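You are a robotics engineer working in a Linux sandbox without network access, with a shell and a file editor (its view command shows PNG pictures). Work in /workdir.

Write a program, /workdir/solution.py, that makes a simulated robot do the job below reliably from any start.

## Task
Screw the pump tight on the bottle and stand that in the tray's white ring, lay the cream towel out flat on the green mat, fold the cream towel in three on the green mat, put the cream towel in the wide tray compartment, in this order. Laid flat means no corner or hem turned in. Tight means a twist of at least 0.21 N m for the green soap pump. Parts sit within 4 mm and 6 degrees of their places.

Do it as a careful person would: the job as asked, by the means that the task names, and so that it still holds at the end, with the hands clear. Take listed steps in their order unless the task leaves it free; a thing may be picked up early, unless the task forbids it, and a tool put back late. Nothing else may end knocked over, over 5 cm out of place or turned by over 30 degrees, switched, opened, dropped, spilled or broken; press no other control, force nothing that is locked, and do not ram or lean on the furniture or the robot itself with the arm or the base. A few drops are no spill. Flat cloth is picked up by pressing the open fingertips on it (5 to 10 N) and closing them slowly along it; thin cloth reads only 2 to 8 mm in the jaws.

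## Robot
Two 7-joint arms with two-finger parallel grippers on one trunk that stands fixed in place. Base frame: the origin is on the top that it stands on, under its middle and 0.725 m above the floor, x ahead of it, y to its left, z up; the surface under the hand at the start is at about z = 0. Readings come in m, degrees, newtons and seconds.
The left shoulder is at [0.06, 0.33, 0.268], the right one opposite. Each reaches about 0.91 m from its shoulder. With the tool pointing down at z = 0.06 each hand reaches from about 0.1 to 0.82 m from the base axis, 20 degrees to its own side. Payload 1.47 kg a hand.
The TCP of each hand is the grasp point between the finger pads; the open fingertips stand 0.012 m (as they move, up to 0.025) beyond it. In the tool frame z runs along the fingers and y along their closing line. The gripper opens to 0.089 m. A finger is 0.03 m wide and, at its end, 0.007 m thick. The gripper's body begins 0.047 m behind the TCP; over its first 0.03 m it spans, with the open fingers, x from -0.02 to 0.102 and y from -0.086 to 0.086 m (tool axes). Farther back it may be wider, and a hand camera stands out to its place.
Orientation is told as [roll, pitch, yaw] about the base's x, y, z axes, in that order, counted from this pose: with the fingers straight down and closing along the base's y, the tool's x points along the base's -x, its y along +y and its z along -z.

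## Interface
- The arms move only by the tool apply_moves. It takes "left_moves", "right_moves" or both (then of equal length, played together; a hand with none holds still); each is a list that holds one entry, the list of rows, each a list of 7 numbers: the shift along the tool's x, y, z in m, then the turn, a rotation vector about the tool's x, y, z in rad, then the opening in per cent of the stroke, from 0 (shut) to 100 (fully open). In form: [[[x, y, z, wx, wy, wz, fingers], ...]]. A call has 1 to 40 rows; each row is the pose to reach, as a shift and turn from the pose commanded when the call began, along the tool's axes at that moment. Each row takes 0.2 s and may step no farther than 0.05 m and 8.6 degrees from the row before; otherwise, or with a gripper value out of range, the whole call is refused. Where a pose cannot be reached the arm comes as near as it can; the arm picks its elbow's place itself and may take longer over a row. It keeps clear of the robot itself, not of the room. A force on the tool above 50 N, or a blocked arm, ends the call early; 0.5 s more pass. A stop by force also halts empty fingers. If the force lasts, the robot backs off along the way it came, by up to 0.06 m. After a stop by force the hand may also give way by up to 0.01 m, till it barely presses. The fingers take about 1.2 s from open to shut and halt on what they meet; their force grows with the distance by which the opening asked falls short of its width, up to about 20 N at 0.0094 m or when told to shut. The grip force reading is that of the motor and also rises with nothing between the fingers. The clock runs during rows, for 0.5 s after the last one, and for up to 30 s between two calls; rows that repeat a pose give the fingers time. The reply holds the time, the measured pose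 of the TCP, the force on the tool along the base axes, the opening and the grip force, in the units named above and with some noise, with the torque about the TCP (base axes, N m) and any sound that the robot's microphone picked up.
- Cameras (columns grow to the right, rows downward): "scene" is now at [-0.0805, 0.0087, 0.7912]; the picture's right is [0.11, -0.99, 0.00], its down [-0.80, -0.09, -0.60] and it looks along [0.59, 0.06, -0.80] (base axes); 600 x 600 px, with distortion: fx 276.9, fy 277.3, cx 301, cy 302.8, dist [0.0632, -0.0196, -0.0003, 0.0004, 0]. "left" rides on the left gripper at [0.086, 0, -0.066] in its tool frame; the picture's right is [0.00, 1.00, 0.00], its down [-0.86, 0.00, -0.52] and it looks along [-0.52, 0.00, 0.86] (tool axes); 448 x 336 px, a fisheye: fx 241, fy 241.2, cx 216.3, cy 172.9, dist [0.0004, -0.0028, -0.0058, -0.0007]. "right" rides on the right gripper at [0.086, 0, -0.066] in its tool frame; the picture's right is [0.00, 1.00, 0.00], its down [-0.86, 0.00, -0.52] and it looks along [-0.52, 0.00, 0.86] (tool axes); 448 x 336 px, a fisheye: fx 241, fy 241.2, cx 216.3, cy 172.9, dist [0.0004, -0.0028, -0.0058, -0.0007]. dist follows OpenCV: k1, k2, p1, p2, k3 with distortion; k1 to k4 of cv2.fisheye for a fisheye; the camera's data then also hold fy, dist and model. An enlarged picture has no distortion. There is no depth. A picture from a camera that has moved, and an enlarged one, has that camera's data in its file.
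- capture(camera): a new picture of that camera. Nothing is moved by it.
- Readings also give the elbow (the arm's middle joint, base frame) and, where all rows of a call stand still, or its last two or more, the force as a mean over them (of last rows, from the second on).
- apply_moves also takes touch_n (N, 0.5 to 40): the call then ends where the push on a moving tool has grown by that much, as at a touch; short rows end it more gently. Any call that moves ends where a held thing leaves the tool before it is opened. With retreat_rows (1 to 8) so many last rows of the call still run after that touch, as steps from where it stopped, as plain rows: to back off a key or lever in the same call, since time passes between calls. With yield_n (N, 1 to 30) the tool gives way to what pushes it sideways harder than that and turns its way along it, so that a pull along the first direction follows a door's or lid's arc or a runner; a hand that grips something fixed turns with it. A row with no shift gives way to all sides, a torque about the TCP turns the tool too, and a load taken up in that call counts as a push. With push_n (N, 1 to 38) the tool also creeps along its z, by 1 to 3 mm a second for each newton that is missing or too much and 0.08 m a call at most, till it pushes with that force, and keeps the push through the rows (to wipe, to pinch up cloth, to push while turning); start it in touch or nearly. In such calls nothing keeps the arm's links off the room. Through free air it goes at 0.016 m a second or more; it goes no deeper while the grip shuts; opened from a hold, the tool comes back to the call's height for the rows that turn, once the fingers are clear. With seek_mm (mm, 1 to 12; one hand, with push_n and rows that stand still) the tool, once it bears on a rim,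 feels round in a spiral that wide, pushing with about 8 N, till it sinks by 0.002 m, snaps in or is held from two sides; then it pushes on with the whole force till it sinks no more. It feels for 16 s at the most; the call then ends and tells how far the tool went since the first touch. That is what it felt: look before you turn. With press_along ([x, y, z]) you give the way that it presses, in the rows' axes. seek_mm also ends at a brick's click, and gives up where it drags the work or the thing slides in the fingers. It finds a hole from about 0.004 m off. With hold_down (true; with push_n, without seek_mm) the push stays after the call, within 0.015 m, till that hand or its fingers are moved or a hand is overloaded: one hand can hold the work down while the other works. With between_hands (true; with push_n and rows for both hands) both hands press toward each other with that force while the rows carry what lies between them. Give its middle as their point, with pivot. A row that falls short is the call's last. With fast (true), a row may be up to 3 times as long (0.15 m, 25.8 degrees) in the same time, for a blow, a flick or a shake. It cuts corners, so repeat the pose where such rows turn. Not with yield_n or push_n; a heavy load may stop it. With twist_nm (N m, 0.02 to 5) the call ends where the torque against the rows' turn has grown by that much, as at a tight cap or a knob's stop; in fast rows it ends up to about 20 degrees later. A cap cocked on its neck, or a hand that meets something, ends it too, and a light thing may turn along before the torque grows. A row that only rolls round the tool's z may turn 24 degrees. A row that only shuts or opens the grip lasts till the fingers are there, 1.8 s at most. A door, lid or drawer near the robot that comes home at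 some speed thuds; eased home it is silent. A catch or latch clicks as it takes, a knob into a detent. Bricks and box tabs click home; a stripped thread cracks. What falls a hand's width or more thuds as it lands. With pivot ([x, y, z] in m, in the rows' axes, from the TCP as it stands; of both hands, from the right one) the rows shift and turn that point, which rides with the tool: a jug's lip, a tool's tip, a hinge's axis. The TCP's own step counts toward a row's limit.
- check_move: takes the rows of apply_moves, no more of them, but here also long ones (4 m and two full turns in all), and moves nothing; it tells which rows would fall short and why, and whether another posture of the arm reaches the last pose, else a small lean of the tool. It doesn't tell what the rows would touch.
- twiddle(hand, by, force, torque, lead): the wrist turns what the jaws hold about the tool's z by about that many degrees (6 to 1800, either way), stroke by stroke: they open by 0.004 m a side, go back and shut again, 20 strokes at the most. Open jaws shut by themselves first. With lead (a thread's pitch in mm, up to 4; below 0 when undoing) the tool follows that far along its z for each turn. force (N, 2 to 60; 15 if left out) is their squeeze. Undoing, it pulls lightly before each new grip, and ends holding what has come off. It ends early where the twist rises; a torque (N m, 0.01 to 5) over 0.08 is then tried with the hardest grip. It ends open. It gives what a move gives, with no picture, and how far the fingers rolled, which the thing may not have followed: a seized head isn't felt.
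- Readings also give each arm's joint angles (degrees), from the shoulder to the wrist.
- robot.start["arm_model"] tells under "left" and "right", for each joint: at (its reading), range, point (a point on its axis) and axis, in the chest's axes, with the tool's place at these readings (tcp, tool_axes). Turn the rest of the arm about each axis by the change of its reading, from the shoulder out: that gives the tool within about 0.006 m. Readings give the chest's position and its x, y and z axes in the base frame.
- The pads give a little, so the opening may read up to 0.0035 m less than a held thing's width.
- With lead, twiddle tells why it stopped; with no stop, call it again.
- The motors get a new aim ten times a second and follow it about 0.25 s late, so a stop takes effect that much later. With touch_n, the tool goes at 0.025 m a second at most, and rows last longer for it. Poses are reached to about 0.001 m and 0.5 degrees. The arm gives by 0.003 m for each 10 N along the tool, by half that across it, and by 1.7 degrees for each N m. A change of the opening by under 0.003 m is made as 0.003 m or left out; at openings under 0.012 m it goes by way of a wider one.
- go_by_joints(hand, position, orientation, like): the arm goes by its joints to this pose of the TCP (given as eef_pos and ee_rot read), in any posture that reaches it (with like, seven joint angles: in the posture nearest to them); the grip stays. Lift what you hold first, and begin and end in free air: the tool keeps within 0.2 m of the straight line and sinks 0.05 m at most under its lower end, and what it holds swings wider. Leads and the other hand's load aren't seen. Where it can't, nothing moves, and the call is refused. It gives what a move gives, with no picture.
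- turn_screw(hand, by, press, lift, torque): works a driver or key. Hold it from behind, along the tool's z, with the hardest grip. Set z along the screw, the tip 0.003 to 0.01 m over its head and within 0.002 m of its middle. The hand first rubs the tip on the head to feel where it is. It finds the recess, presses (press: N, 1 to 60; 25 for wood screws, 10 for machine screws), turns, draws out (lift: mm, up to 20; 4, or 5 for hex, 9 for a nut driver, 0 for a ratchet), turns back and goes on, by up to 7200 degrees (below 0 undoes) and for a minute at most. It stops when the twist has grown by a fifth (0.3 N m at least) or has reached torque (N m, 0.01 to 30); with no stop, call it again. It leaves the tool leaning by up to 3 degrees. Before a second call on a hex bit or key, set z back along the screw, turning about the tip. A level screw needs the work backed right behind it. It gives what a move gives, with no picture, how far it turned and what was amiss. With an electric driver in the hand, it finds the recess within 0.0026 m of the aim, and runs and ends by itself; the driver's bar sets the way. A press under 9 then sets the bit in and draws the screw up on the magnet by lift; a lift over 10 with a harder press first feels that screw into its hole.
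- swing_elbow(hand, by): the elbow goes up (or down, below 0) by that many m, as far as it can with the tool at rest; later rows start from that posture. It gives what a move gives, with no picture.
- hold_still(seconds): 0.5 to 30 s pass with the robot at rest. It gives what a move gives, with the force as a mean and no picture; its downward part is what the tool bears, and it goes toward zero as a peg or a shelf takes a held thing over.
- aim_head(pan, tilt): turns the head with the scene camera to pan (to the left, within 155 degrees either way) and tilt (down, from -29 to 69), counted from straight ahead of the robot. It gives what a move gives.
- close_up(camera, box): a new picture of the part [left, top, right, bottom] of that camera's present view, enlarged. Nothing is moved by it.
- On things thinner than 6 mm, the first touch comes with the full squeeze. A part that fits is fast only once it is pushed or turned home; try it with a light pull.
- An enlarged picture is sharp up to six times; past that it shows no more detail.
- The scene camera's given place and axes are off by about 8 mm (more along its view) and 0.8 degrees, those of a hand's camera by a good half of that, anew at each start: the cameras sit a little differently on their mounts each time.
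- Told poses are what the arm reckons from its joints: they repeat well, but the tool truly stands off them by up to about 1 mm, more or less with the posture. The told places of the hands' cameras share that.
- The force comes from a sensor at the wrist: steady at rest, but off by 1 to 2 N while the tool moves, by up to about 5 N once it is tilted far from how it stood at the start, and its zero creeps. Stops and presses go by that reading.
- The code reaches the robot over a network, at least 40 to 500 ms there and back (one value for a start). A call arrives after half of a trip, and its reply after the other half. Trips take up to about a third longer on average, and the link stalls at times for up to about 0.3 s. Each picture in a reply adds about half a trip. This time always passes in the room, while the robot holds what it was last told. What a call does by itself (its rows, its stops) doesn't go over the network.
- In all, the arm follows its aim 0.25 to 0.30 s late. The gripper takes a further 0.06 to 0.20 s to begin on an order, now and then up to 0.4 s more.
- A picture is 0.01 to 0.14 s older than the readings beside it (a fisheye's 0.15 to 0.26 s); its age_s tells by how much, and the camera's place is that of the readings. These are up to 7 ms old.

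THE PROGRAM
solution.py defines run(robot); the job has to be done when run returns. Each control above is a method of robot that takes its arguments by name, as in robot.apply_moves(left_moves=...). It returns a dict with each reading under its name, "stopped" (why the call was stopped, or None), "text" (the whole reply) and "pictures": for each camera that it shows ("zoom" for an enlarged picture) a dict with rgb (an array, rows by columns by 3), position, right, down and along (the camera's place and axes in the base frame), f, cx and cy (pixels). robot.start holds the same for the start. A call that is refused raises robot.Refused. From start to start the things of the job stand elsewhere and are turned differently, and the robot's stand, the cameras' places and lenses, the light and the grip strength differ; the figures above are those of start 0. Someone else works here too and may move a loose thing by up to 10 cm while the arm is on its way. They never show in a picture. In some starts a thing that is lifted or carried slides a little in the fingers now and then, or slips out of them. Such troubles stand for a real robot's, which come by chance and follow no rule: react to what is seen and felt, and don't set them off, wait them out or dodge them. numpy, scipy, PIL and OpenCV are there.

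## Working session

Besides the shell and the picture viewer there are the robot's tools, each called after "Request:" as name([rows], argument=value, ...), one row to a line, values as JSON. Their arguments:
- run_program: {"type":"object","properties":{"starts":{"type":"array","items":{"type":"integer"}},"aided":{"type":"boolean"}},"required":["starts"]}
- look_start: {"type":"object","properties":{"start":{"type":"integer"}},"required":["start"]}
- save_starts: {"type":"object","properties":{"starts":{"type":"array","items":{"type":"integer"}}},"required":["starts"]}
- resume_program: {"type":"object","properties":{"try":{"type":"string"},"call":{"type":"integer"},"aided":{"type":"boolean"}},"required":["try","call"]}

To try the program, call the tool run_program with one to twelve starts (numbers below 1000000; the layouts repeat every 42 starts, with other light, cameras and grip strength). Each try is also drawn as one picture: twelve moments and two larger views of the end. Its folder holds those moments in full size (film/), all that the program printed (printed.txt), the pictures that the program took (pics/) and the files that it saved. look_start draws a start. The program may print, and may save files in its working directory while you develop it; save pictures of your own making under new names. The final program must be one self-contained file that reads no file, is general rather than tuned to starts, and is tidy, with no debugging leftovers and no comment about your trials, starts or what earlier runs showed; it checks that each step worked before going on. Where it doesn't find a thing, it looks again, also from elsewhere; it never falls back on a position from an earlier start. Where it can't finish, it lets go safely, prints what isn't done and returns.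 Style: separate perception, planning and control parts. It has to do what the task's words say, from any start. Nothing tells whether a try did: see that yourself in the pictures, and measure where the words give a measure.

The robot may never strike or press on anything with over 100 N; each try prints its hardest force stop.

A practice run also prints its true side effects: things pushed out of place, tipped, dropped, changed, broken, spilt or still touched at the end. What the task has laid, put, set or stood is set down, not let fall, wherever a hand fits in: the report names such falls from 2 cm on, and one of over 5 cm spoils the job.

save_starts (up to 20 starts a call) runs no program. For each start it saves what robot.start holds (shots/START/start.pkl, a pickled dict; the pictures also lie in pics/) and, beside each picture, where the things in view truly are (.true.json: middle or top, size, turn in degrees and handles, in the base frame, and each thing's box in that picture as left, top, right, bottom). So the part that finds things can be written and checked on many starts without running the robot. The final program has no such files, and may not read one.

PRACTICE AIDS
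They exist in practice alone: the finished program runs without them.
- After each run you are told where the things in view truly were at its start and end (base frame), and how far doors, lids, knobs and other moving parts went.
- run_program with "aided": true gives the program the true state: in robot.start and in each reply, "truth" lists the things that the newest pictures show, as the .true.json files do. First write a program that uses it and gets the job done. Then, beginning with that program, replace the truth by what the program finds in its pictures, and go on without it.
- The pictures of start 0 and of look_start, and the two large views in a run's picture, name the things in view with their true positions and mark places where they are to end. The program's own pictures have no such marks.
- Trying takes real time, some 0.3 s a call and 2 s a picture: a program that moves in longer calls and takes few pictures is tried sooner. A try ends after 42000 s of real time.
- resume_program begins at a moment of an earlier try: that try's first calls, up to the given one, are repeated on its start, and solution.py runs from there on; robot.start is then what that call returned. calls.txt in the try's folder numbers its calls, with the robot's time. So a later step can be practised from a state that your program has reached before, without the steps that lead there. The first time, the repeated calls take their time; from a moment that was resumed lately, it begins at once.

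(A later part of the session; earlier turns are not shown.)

```bash
cd /workdir; wc -l src/*.py dev/*.py; cat mk.sh; cat src/00_head.py src/10_geom.py src/20_pic.py
```

```text
    31 src/00_head.py
    86 src/10_geom.py
   107 src/20_pic.py
   109 src/21_scene.py
   147 src/22_pump_see.py
   165 src/24_towel_see.py
   119 src/30_arm.py
   165 src/35_plan.py
   149 src/36_pump_plan.py
   177 src/37_cloth_plan.py
   151 src/40_rig.py
   146 src/45_eyes.py
   372 src/50_pump.py
   199 src/60_towel.py
    23 dev/e1.py
    13 dev/e10.py
     6 dev/e11.py
    23 dev/e2.py
    17 dev/e3.py
    26 dev/e4.py
    80 dev/e5.py
    82 dev/e6.py
    24 dev/e7.py
    60 dev/e8.py
    15 dev/e9.py
     9 dev/fmt.py
    48 dev/hooks.py
    15 dev/kin0.py
    96 dev/lib0.py
    42 dev/off.py
    18 dev/ov.py
     4 dev/sub.py
    22 dev/track_test.py
    46 dev/wrap.py
  2792 total
#!/bin/bash
# mk.sh experiment.py : library + hooks + experiment
cd /workdir; cat src/[0-8]*.py dev/hooks.py "$@" > solution.py; python3 -m py_compile solution.py && date
"""Screws the pump on the bottle, stands it in the ring, then flattens, folds and stows the towel.

Parts, in this order: geometry, perception, planning, control, and the job itself.
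Lengths are in metres; angles are in degrees, except for joint vectors (radians).
"""
import itertools

import cv2
import numpy as np
from scipy import ndimage, optimize
from scipy.spatial.transform import Rotation

HANDS = ("left", "right")
OTHER = {"left": "right", "right": "left"}
SIDE = {"left": 1.0, "right": -1.0}
UP = np.array([0.0, 0.0, 1.0])
TOOL_DOWN = np.diag([-1.0, 1.0, -1.0])
STROKE = 0.089
TOWEL_SIZE = np.array([0.41, 0.245])
CAMERA_IN_TOOL = np.array([0.086, 0.0, -0.066])
SIGHT_PITCH = 17.0          # from the tool's z to the middle of the view that the fingers leave free


class Failure(Exception):
    """A step could not be done."""


class Mishap(Failure):
    """An attempt went wrong in a way that a fresh look and another attempt may mend."""


# ---------------------------------------------------------------- geometry

def unit(v):
    v = np.asarray(v, float)
    return v / np.linalg.norm(v, axis=-1, keepdims=True)


def at_height(point, z):
    return np.array([point[0], point[1], z], float)


def heading(yaw):
    return np.array([np.cos(np.radians(yaw)), np.sin(np.radians(yaw)), 0.0])


def bearing(v):
    return float(np.degrees(np.arctan2(v[1], v[0])))


def wrap(angle, period=360.0):
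    return (angle + period / 2) % period - period / 2


def turn(axis, angle):
    return Rotation.from_rotvec(unit(axis) * angle, degrees=True).as_matrix()


def tool(yaw, lean=0.0, towards=None):
    """Tool axes with the fingers down and the camera facing `yaw`; `lean` tips the fingers that way, or `towards`."""
    return turn(heading((yaw if towards is None else towards) + 90), -lean) @ turn(UP, yaw) @ TOOL_DOWN


def axes_from_reading(angles):
    return Rotation.from_euler("xyz", angles, degrees=True).as_matrix() @ TOOL_DOWN


def reading_from_axes(axes):
    spin = axes @ TOOL_DOWN.T
    yaw = bearing(spin[:, 0])
    rest = turn(UP, -yaw) @ spin
    return np.array([bearing([rest[1, 1], -rest[1, 2]]), bearing([rest[0, 0], -rest[2, 0]]), yaw])


def viewpoint(target, yaw, distance, depression=90.0):
    """Tool pose from which the hand's camera looks at a target."""
    axes = tool(yaw, 90.0 - depression - SIGHT_PITCH)
    sight = tool(yaw, 90.0 - depression)[:, 2]
    return np.asarray(target) - sight * distance - axes @ CAMERA_IN_TOOL, axes


class Box:
    """A level rectangle; its first side runs along `yaw`."""

    def __init__(self, centre, yaw, size):
        self.centre, self.yaw, self.size = at_height(centre, 0.0), float(yaw), np.asarray(size, float)
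        self.along, self.across = heading(yaw), heading(yaw + 90)

    def local(self, points):
        offset = np.asarray(points)[..., :2] - self.centre[:2]
        return np.stack([offset @ self.along[:2], offset @ self.across[:2]], -1)

    def world(self, u, v, z=0.0):
        u, v = np.asarray(u, float)[..., None], np.asarray(v, float)[..., None]
        return self.centre + u * self.along + v * self.across + z * UP

    def corners(self, z=0.0):
        return self.world(np.array([1, -1, -1, 1]) * self.size[0] / 2, np.array([1, 1, -1, -1]) * self.size[1] / 2, z)

    def distance(self, points):
        """Level distance to the outline, negative inside."""
        excess = np.abs(self.local(points)) - self.size / 2
        return np.linalg.norm(np.maximum(excess, 0), axis=-1) + np.minimum(excess.max(-1), 0)


def steps_between(a, b, step, step_angle):
    angle = np.degrees(Rotation.from_matrix(a[1].T @ b[1]).magnitude())
    return max(1, int(np.ceil(max(np.linalg.norm(b[0] - a[0]) / step, angle / step_angle) - 1e-6)))


def interpolate(a, b, count):
    """`count` poses from just after pose a up to pose b."""
    spin = Rotation.from_matrix(a[1].T @ b[1]).as_rotvec()
    return [(a[0] + (b[0] - a[0]) * t, a[1] @ Rotation.from_rotvec(spin * t).as_matrix())
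            for t in np.arange(1, count + 1) / count]


# ---------------------------------------------------------------- perception: pictures

# Hues of the surfaces under neutral light, as log(red / green) and log(blue / green).
MAT, TABLE, TRAY, TOWEL, WHITE, PUMP, OTHER_HUE = range(7)
HUES = np.array([(-0.42, -0.22), (-0.20, 0.16), (0.155, -0.345), (0.03, -0.125), (0.0, 0.01), (-1.0, -0.9)])


def hue_of(rgb):
    level = np.log(np.asarray(rgb, np.float32) + 3.0)
    return np.stack([level[..., 0] - level[..., 1], level[..., 2] - level[..., 1]], -1)


def colour_cast(pictures):
    """The shift of hue that the light and a camera add, judged from the mat, the table and the tray."""
    pixels = np.concatenate([cv2.blur(p.rgb, (5, 5))[::3, ::3].reshape(-1, 3) for p in pictures])
    hues = hue_of(pixels[pixels.max(-1) > 35])
    counts = np.histogram2d(*hues.T, bins=200, range=[[-1.005, 0.995]] * 2)[0]
    density = np.sqrt(ndimage.gaussian_filter(counts, 2.5))
    shifts = np.stack(np.indices((57, 57)), -1).reshape(-1, 2) * 0.01 - 0.28
    mat, table, tray = (ndimage.map_coordinates(density, ((shifts + HUES[k] + 1) * 100).T, order=1) for k in (MAT, TABLE, TRAY))
    return shifts[np.argmax(np.sqrt(mat * table) + 0.3 * tray)]


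class Picture:
    """A picture with its camera."""

    def __init__(self, data, cast=(0.0, 0.0)):
        self.data, self.cast = data, np.asarray(cast, np.float32)
        self.rgb, self.f = data["rgb"], data["f"]
        self.position = np.asarray(data["position"], float)
        self.axes = np.array([data["right"], data["down"], data["along"]], float).T
        self.focal = np.array([data["f"], data.get("fy", data["f"])])
        self.middle = np.array([data["cx"], data["cy"]])
        self.dist, self.fisheye = data.get("dist"), data.get("model") == "fisheye"

    def placed(self, position, axes):
        place = {"position": position, "right": axes[:, 0], "down": axes[:, 1], "along": axes[:, 2]}
        return Picture({**self.data, **place}, self.cast)

    def carried(self, change, shift):
        """The same camera after a rigid motion."""
        return self.placed(change @ self.position + shift, change @ self.axes)

    def project(self, points):
        x, y, z = np.moveaxis((np.asarray(points, float) - self.position) @ self.axes, -1, 0)
        k = self.dist
        if self.fisheye:
            radius = np.hypot(x, y) + 1e-12
            angle = np.arctan2(radius, z)
            square = np.minimum(angle, 1.3) ** 2
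            scale = angle * (1 + square * (k[0] + square * (k[1] + square * (k[2] + square * k[3])))) / radius
            u, v = x * scale, y * scale
        else:
            u, v = x / np.maximum(z, 1e-3), y / np.maximum(z, 1e-3)
            if k is not None:
                square = np.minimum(u * u + v * v, 2.5)
                scale = 1 + square * (k[0] + square * (k[1] + square * k[4]))
                u, v = (u * scale + 2 * k[2] * u * v + k[3] * (square + 2 * u * u),
                        v * scale + 2 * k[3] * u * v + k[2] * (square + 2 * v * v))
        return np.stack([u, v], -1) * self.focal + self.middle

    def sample(self, points, image=None):
        """Values seen at a grid of points; zero where they are out of view."""
        uv = np.clip(self.project(points), -1e4, 1e4).astype(np.float32)
        image = self.rgb.astype(np.float32) if image is None else image
        return cv2.remap(image, uv[..., 0], uv[..., 1], cv2.INTER_LINEAR)

    def hues(self, colours):
        return hue_of(colours) - self.cast

    def surfaces(self, colours):
        """Which surface each colour belongs to."""
        hues = self.hues(colours)
        distance = np.linalg.norm(hues[..., None, :] - HUES, axis=-1)
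        kind = np.where((distance.min(-1) < 0.16) & (colours.max(-1) > 24), distance.argmin(-1), OTHER_HUE)
        return np.where((hues[..., 0] < -0.62) & (hues[..., 1] < -0.55) & (colours[..., 1] > 18), PUMP, kind)


class TopView:
    """A picture laid on a level plane: rows run along x, columns along y."""

    def __init__(self, picture, centre, radius, cell, height=0.0):
        self.picture, self.cell = picture, cell
        ticks = np.arange(-round(radius / cell), round(radius / cell) + 1) * cell
        self.origin = np.array([centre[0] + ticks[0], centre[1] + ticks[0], height])
        self.points = self.place(np.stack(np.indices((len(ticks), len(ticks))), -1))
        self.colours = picture.sample(self.points, cv2.GaussianBlur(picture.rgb.astype(np.float32), (0, 0), 0.8))
        self.kind = picture.surfaces(self.colours)

    def place(self, cells):
        cells = np.asarray(cells, float)
        return self.origin + np.concatenate([cells * self.cell, 0 * cells[..., :1]], -1)

    def at(self, field, points):
        cells = (np.asarray(points)[..., :2] - self.origin[:2]) / self.cell
        return ndimage.map_coordinates(field, np.moveaxis(cells, -1, 0), order=1)


def behind_balls(eye, points, balls):
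    """Which points have one of the balls (x, y, z, radius) between them and the eye."""
    sight, hidden = unit(points - eye).astype(np.float32), np.zeros(points.shape[:-1], bool)
    for ball in balls:
        offset = ball[:3] - eye
        hidden |= sight @ offset.astype(np.float32) > np.sqrt(max(offset @ offset - ball[3] ** 2, 0.0))
    return hidden
```

```bash
cd /workdir; cat src/21_scene.py src/24_towel_see.py
```

```text
# ---------------------------------------------------------------- perception: the mat, the tray and the cameras

MAT_SIZE = np.array([0.5, 0.4])
TRAY_SIZE = np.array([0.26, 0.32])
TRAY_HEIGHT = 0.02
TRAY_FLOOR = 0.005
MOUNT_ERROR = {"scene": (0.008, 0.014), "left": (0.0045, 0.008), "right": (0.0045, 0.008)}
ARM_ERROR = (0.0005, 0.001)


def find_rectangle(pictures, size, height, inside, outside):
    """The rectangle that best parts one surface from those around it, and the share of it that was seen."""
    cell, votes = 0.005, 0.0
    for picture in pictures:
        view = TopView(picture, [0.35, 0.0], 0.8, cell, height)
        votes = votes + np.float32(view.kind == inside) - np.float32(np.isin(view.kind, outside))
    votes = np.clip(votes, -1, 1).astype(np.float32)
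    offsets = np.stack(np.indices((141, 141)), -1) * cell - 0.35
    found = []
    for yaw in range(0, 180, 3):
        depth = Box([0, 0], yaw, size).distance(offsets)
        shape = np.float32(depth < 0) - np.float32((depth >= 0) & (depth < 0.03))
        score = cv2.filter2D(votes, -1, shape, borderType=cv2.BORDER_CONSTANT)
        found.append((score.max(), yaw, np.unravel_index(score.argmax(), score.shape)))
    _, yaw, peak = max(found)
    box = Box(view.place(peak), yaw, size)
    return box, float(np.mean(votes[box.distance(view.points) < 0]))


def sides(box):
    """Middle, outward normal and length of each side."""
    return [(box.centre + sign * normal * depth / 2, sign * normal, length) for sign in (1, -1)
            for normal, depth, length in ((box.along, *box.size), (box.across, *box.size[::-1]))]


def edge_points(picture, middle, normal, length, reach, inside, outside):
    """Points along a side, within `reach` of it, where one surface gives way to another."""
    along = np.linspace(-0.5, 0.5, 31)[:, None, None] * (length - 0.035) * np.cross(UP, normal)
    across = np.linspace(-1, 1, 61)[:, None] * (reach + 0.008) * normal
    grid = middle + along + across
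    colours = sum(picture.sample(grid + np.cross(UP, normal) * shift) for shift in (-0.003, 0, 0.003)) / 3
    kind, span, points = picture.surfaces(colours), int(round(30 * 0.008 / (reach + 0.008))), []
    for row, kinds, line in zip(colours, kind, grid):
        fit = np.cumsum(kinds == inside) - np.cumsum(np.isin(kinds, outside))
        k = int(np.mean(np.flatnonzero(fit == fit.max())))
        if not span <= k < len(row) - span:
            continue
        before, after = slice(k - span, k - span // 2), slice(k + span // 2 + 1, k + span + 1)
        if np.all(kinds[before] == inside) and np.all(np.isin(kinds[after], outside)):
            a, b = row[before].mean(0), row[after].mean(0)
            share = (row[k - span:k + span + 1] - b) @ (a - b) / ((a - b) @ (a - b))
            points.append(line[k - span] + (line[1] - line[0]) * (share.sum() - 0.5))
    return np.array(points).reshape(-1, 3)


def corrected(picture, mount, error):
    """The picture with its camera shifted and turned by an error that is given in the mount's axes."""
    change = Rotation.from_rotvec(mount @ error[3:]).as_matrix()
    return picture.placed(picture.position + mount @ error[:3], change @ picture.axes)


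def calibrate(shots, mat):
    """Fits the mat's place and each camera's mounting error to the mat's edges in (camera, mount, picture) shots."""
    cameras = list(MOUNT_ERROR)
    spread = np.concatenate([[0.05, 0.05, 5.0]] + [np.repeat(MOUNT_ERROR[c], 3) for c in cameras]
                            + [np.repeat(ARM_ERROR, 3)] * len(shots))

    def unpack(x):
        x = x * spread
        errors = x[3:].reshape(-1, 6)
        placed = [corrected(picture, mount, errors[cameras.index(camera)] + errors[3 + i])
                  for i, (camera, mount, picture) in enumerate(shots)]
        return Box(mat.centre[:2] + x[:2], mat.yaw + x[2], mat.size), dict(zip(cameras, errors)), placed

    def misses(x, rays):
        box, _, placed = unpack(x)
        out = [x]
        for picture, seen in zip(placed, rays):
            for (middle, normal, _), ray in zip(sides(box), seen):
                plane = unit(np.cross(middle - picture.position, np.cross(UP, normal)))
                miss = ray @ picture.axes.T @ plane / 0.0012
                out.append(miss / (1 + miss ** 2 / 4) ** 0.35)
        return np.concatenate(out)

    x = np.zeros(len(spread))
    for reach in (0.035, 0.012, 0.006):
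        box, _, placed = unpack(x)
        rays = [[unit(edge_points(p, *side, reach, MAT, [TABLE]) - p.position) @ p.axes for side in sides(box)]
                for p in placed]
        x = optimize.least_squares(misses, x, args=(rays,), max_nfev=12).x
    return unpack(x)[:2]


def refine_tray(pictures, tray):
    """Fits the tray to its outline, which is the top of a wall seen from within and the foot of one seen from outside."""
    for reach in (0.016, 0.006):
        rows, misses = [np.diag([0.02, 0.02, 0.002])], [np.zeros(3)]
        for picture, (middle, normal, length) in itertools.product(pictures, sides(tray)):
            height = 0.0 if (picture.position - middle) @ normal > 0 else TRAY_HEIGHT
            points = edge_points(picture, middle + UP * height, normal, length - 0.02, reach, TRAY, [MAT, TABLE])
            lever = np.cross(points - tray.centre, normal)[:, 2]
            rows.append(np.column_stack([np.tile(normal[:2], (len(points), 1)), lever]))
            misses.append((points - middle) @ normal)
        rows, misses = np.vstack(rows), np.concatenate(misses)
        step = optimize.least_squares(lambda x: rows @ x - misses, np.zeros(3), loss="soft_l1", f_scale=0.001).x
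        tray = Box(tray.centre[:2] + step[:2], tray.yaw + np.degrees(step[2]), tray.size)
    return tray


# ---------------------------------------------------------------- perception: the towel

class Corner:
    """A point of the towel's outline; `inward` is the bearing that halves its angle."""

    def __init__(self, point, inward, angle=90.0, fault=0.0, index=0):
        self.point, self.inward, self.angle, self.fault, self.index = at_height(point, 0.0), inward, angle, fault, index

    def hem(self, sense):
        """The way in which the outline leaves the corner: forwards (1) or backwards (-1)."""
        return heading(self.inward - sense * self.angle / 2)


def fit_line(points):
    """Middle, direction and roughness of the line through level points."""
    middle = points.mean(0)
    _, spread, axes = np.linalg.svd(points[:, :2] - middle[:2], full_matrices=False)
    direction = at_height(axes[0], 0.0)
    return middle, direction * np.sign(direction @ (points[-1] - points[0])), spread[1] / np.sqrt(len(points))


class Outline:
    """The towel as seen from above: its area, its counter-clockwise outline and the corners on that."""

    STEP = 0.002

    def __init__(self, picture, centre, radius, hidden=None, height=0.004):
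        self.view = view = TopView(picture, centre, radius, 0.0015, height)
        self.area, self.points, self.corners, self.mask = 0.0, np.zeros((0, 3)), [], np.zeros(view.kind.shape, bool)
        hues = picture.hues(cv2.GaussianBlur(view.colours, (0, 0), 1.0)) - HUES[TOWEL]
        bright = view.colours.max(-1) > 24
        cloth = bright & (hues[..., 0] > -0.19) & (hues[..., 0] < 0.12) & (np.abs(hues[..., 1] + 0.015) < 0.095)
        unseen = ~cloth & ~np.isin(view.kind, (MAT, TABLE, TRAY))
        if hidden is not None:
            unseen |= hidden(view.points)
            cloth &= ~unseen
        self.unseen = ndimage.binary_opening(unseen, iterations=4)
        labels, count = ndimage.label(ndimage.binary_opening(cloth, iterations=2))
        if not count:
            return
        cloth = labels == 1 + np.argmax(np.bincount(labels.ravel())[1:])
        hull = cv2.fillConvexPoly(np.zeros(cloth.shape, np.uint8), cv2.convexHull(np.argwhere(cloth)[:, ::-1].copy()), 1)
        self.mask = ndimage.binary_fill_holes(ndimage.binary_closing(cloth | (hull.astype(bool) & self.unseen), iterations=2))
        border = max(cv2.findContours(self.mask.astype(np.uint8), cv2.RETR_EXTERNAL, cv2.CHAIN_APPROX_NONE)[0], key=len)
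        self.area = self.mask.sum() * view.cell ** 2
        if self.area > 0.001:
            self._trace(view.place(border[:, 0, ::-1]) * [1, 1, 0])
            self._find_corners()

    def _trace(self, points):
        points = ndimage.gaussian_filter1d(points, 1.0, axis=0, mode="wrap")
        if np.cross(points, np.roll(points, -1, 0))[:, 2].sum() < 0:
            points = points[::-1]
        run = np.r_[0, np.cumsum(np.linalg.norm(np.diff(points, axis=0), axis=1))]
        self.points = np.stack([np.interp(np.arange(0, run[-1], self.STEP), run, p) for p in points.T], 1)

    def section(self, first, last):
        return self.points[np.arange(first, first + (last - first) % len(self.points) + 1) % len(self.points)]

    def _find_corners(self):
        ahead, behind = (np.roll(self.points, -k, 0) - self.points for k in (12, -12))
        angles = np.degrees(np.arctan2(np.cross(ahead, behind)[:, 2], np.sum(ahead * behind, 1))) % 360
        doubtful = ndimage.binary_dilation(self.unseen, iterations=5).astype(np.float32)
        for i in np.flatnonzero((angles == ndimage.minimum_filter1d(angles, 17, mode="wrap")) & (angles < 140)):
            (a, back, rough_a), (b, on, rough_b) = fit_line(self.section(i - 20, i - 3)[::-1]), fit_line(self.section(i + 3, i + 20))
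            angle = (bearing(back) - bearing(on)) % 360
            tip = self.points[i]
            meeting = a + back * np.cross(b - a, on)[2] / (np.cross(back, on)[2] + 1e-9)
            blunt = min(np.linalg.norm(meeting - tip), 0.02)
            fault = np.sqrt(((angle - 87) / 24) ** 2 + (rough_a ** 2 + rough_b ** 2) / 0.0016 ** 2 + (blunt / 0.007) ** 2)
            fault += 3 * self.view.at(doubtful, self.section(i - 6, i + 6)).max()
            point = meeting if blunt < 0.006 else tip
            self.corners.append(Corner(point, bearing(on) + angle / 2, angle, fault, i))

    def best_corners(self):
        """Corners in the order in which they are likely to be the towel's own: clean, and standing out."""
        middle = self.points.mean(0)
        return sorted(self.corners, key=lambda c: c.fault - 8 * np.linalg.norm(c.point - middle))

    def nearest(self, point, within):
        near = [c for c in self.corners if np.linalg.norm(c.point - at_height(point, 0)) < within]
        return min(near, key=lambda c: np.linalg.norm(c.point - at_height(point, 0)) + 0.004 * c.fault, default=None)

    def long_sides(self):
        """Pairs of corners with a whole long hem lying open between them, the cleanest first."""
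        pairs = []
        for a, b in itertools.permutations(self.corners, 2):
            chord, hem = b.point - a.point, self.section(a.index, b.index)
            length, bow = np.linalg.norm(chord), np.abs(np.cross(hem - a.point, unit(chord))[:, 2]).max()
            if abs(length - TOWEL_SIZE[0] + 0.01) < 0.04 and bow < 0.05 and len(hem) * self.STEP < TOWEL_SIZE[0] + 0.035:
                pairs.append((a.fault + b.fault + 30 * bow, a, b))
        return sorted(pairs, key=lambda pair: pair[0])

    def flaps(self):
        """Where the towel lies doubled along its diagonal: the notch, and for both flaps their tip and far corner."""
        tips = [c for c in self.corners if c.fault < 1.6]
        for a, b in sorted(itertools.permutations(tips, 2), key=lambda pair: pair[0].fault + pair[1].fault):
            chord, hem = b.point - a.point, self.section(a.index, b.index)
            depth = np.cross(unit(chord), hem - a.point)[:, 2]
            notch = hem[depth.argmax()]
            arms = np.linalg.norm(notch - a.point) + np.linalg.norm(notch - b.point)
            if 0.13 < np.linalg.norm(chord) < 0.3 and depth.max() > 0.025 and len(hem) * self.STEP < arms + 0.015:
                return notch, [(tip, self.far_end(tip.point, notch - tip.point)) for tip in (a, b)]
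        return None

    def far_end(self, start, way):
        """The end of the towel that lies farthest from a point, roughly in a given direction."""
        offsets = self.points - start
        index = int(np.argmax(np.linalg.norm(offsets, axis=1) + offsets @ unit(way)))
        tip = self.points[index]
        body = self.view.points[self.mask] * [1, 1, 0]
        inward = bearing(body[np.linalg.norm(body - tip, axis=1) < 0.06].mean(0) - tip)
        corner = self.nearest(tip, 0.012)
        return corner if corner and corner.fault < 1.6 else Corner(tip, inward, 60.0, 3.0, index)

    def rectangle(self):
        """The rectangle that fits the outline, its length first and pointing to the left."""
        (x, y), size, yaw = cv2.minAreaRect(self.points[:, :2].astype(np.float32) * 1000)
        box = Box([x / 1000, y / 1000], yaw, np.array(size) / 1000)
        for _ in range(3):
            local = box.local(self.points)
            excess = np.abs(local) - box.size / 2
            axis, rows = excess.argmax(1), np.arange(len(local))
            sign = np.sign(local[rows, axis])
            slopes = np.zeros((len(local), 5))
            slopes[rows, axis], slopes[rows, 2 + axis] = sign, 0.5
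            slopes[:, 4] = -sign * np.where(axis == 0, local[:, 1], -local[:, 0])
            step = optimize.least_squares(lambda s: slopes @ s - excess.max(1), np.zeros(5), loss="soft_l1", f_scale=0.003).x
            box = Box(box.world(*step[:2]), box.yaw + np.degrees(step[4]), box.size + step[2:4])
        yaw = box.yaw + (90 if box.size[1] > box.size[0] else 0)
        return Box(box.centre, 90 + wrap(yaw - 90, 180), np.sort(box.size)[::-1])

    def tips(self, box):
        """The points of the outline that stand out farthest towards a box's corners, in the order of these."""
        tips = []
        for corner in box.corners():
            way = unit(np.sign(box.local(corner)) @ [box.along, box.across])
            index = int(np.argmax(self.points @ way))
            found = self.nearest(self.points[index], 0.008)
            tips.append(Corner(found.point if found else self.points[index], bearing(-way), index=index))
        return tips

    def shortfall(self, box):
        """How far the worst place of a box's outline is from the towel's."""
        rim = np.linspace(box.corners(), np.roll(box.corners(), 1, 0), 12).reshape(-1, 1, 3)
        return np.linalg.norm(rim - self.points, axis=-1).min(1).max()

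    def differs(self, later):
        """Whether a later view from the same camera shows the towel elsewhere."""
        changed = (self.mask ^ later.mask) & ~ndimage.binary_dilation(self.unseen | later.unseen, iterations=4)
        return ndimage.binary_erosion(changed, iterations=3).sum() * self.view.cell ** 2 > 3e-4


def hem_strength(picture, start, way):
    """How plainly a hem runs on across the cloth from a point, within some degrees of a direction."""
    light = np.log(cv2.GaussianBlur(picture.rgb.astype(np.float32), (0, 0), 1.0).sum(-1) + 10)
    along, across = np.arange(0.007, 0.04, 0.001)[:, None, None], np.arange(-0.009, 0.0091, 0.0005)[:, None]
    strengths = []
    for yaw in bearing(way) + np.arange(-12, 13, 3):
        strip = picture.sample(at_height(start, 0.008) + along * heading(yaw) + across * heading(yaw + 90), light)
        slope = ndimage.gaussian_filter1d(ndimage.uniform_filter1d(strip, 7, axis=0), 2.0, axis=1, order=1)
        strengths.append(np.abs(np.median(slope, axis=0))[6:-6].max())
    return max(strengths)
```

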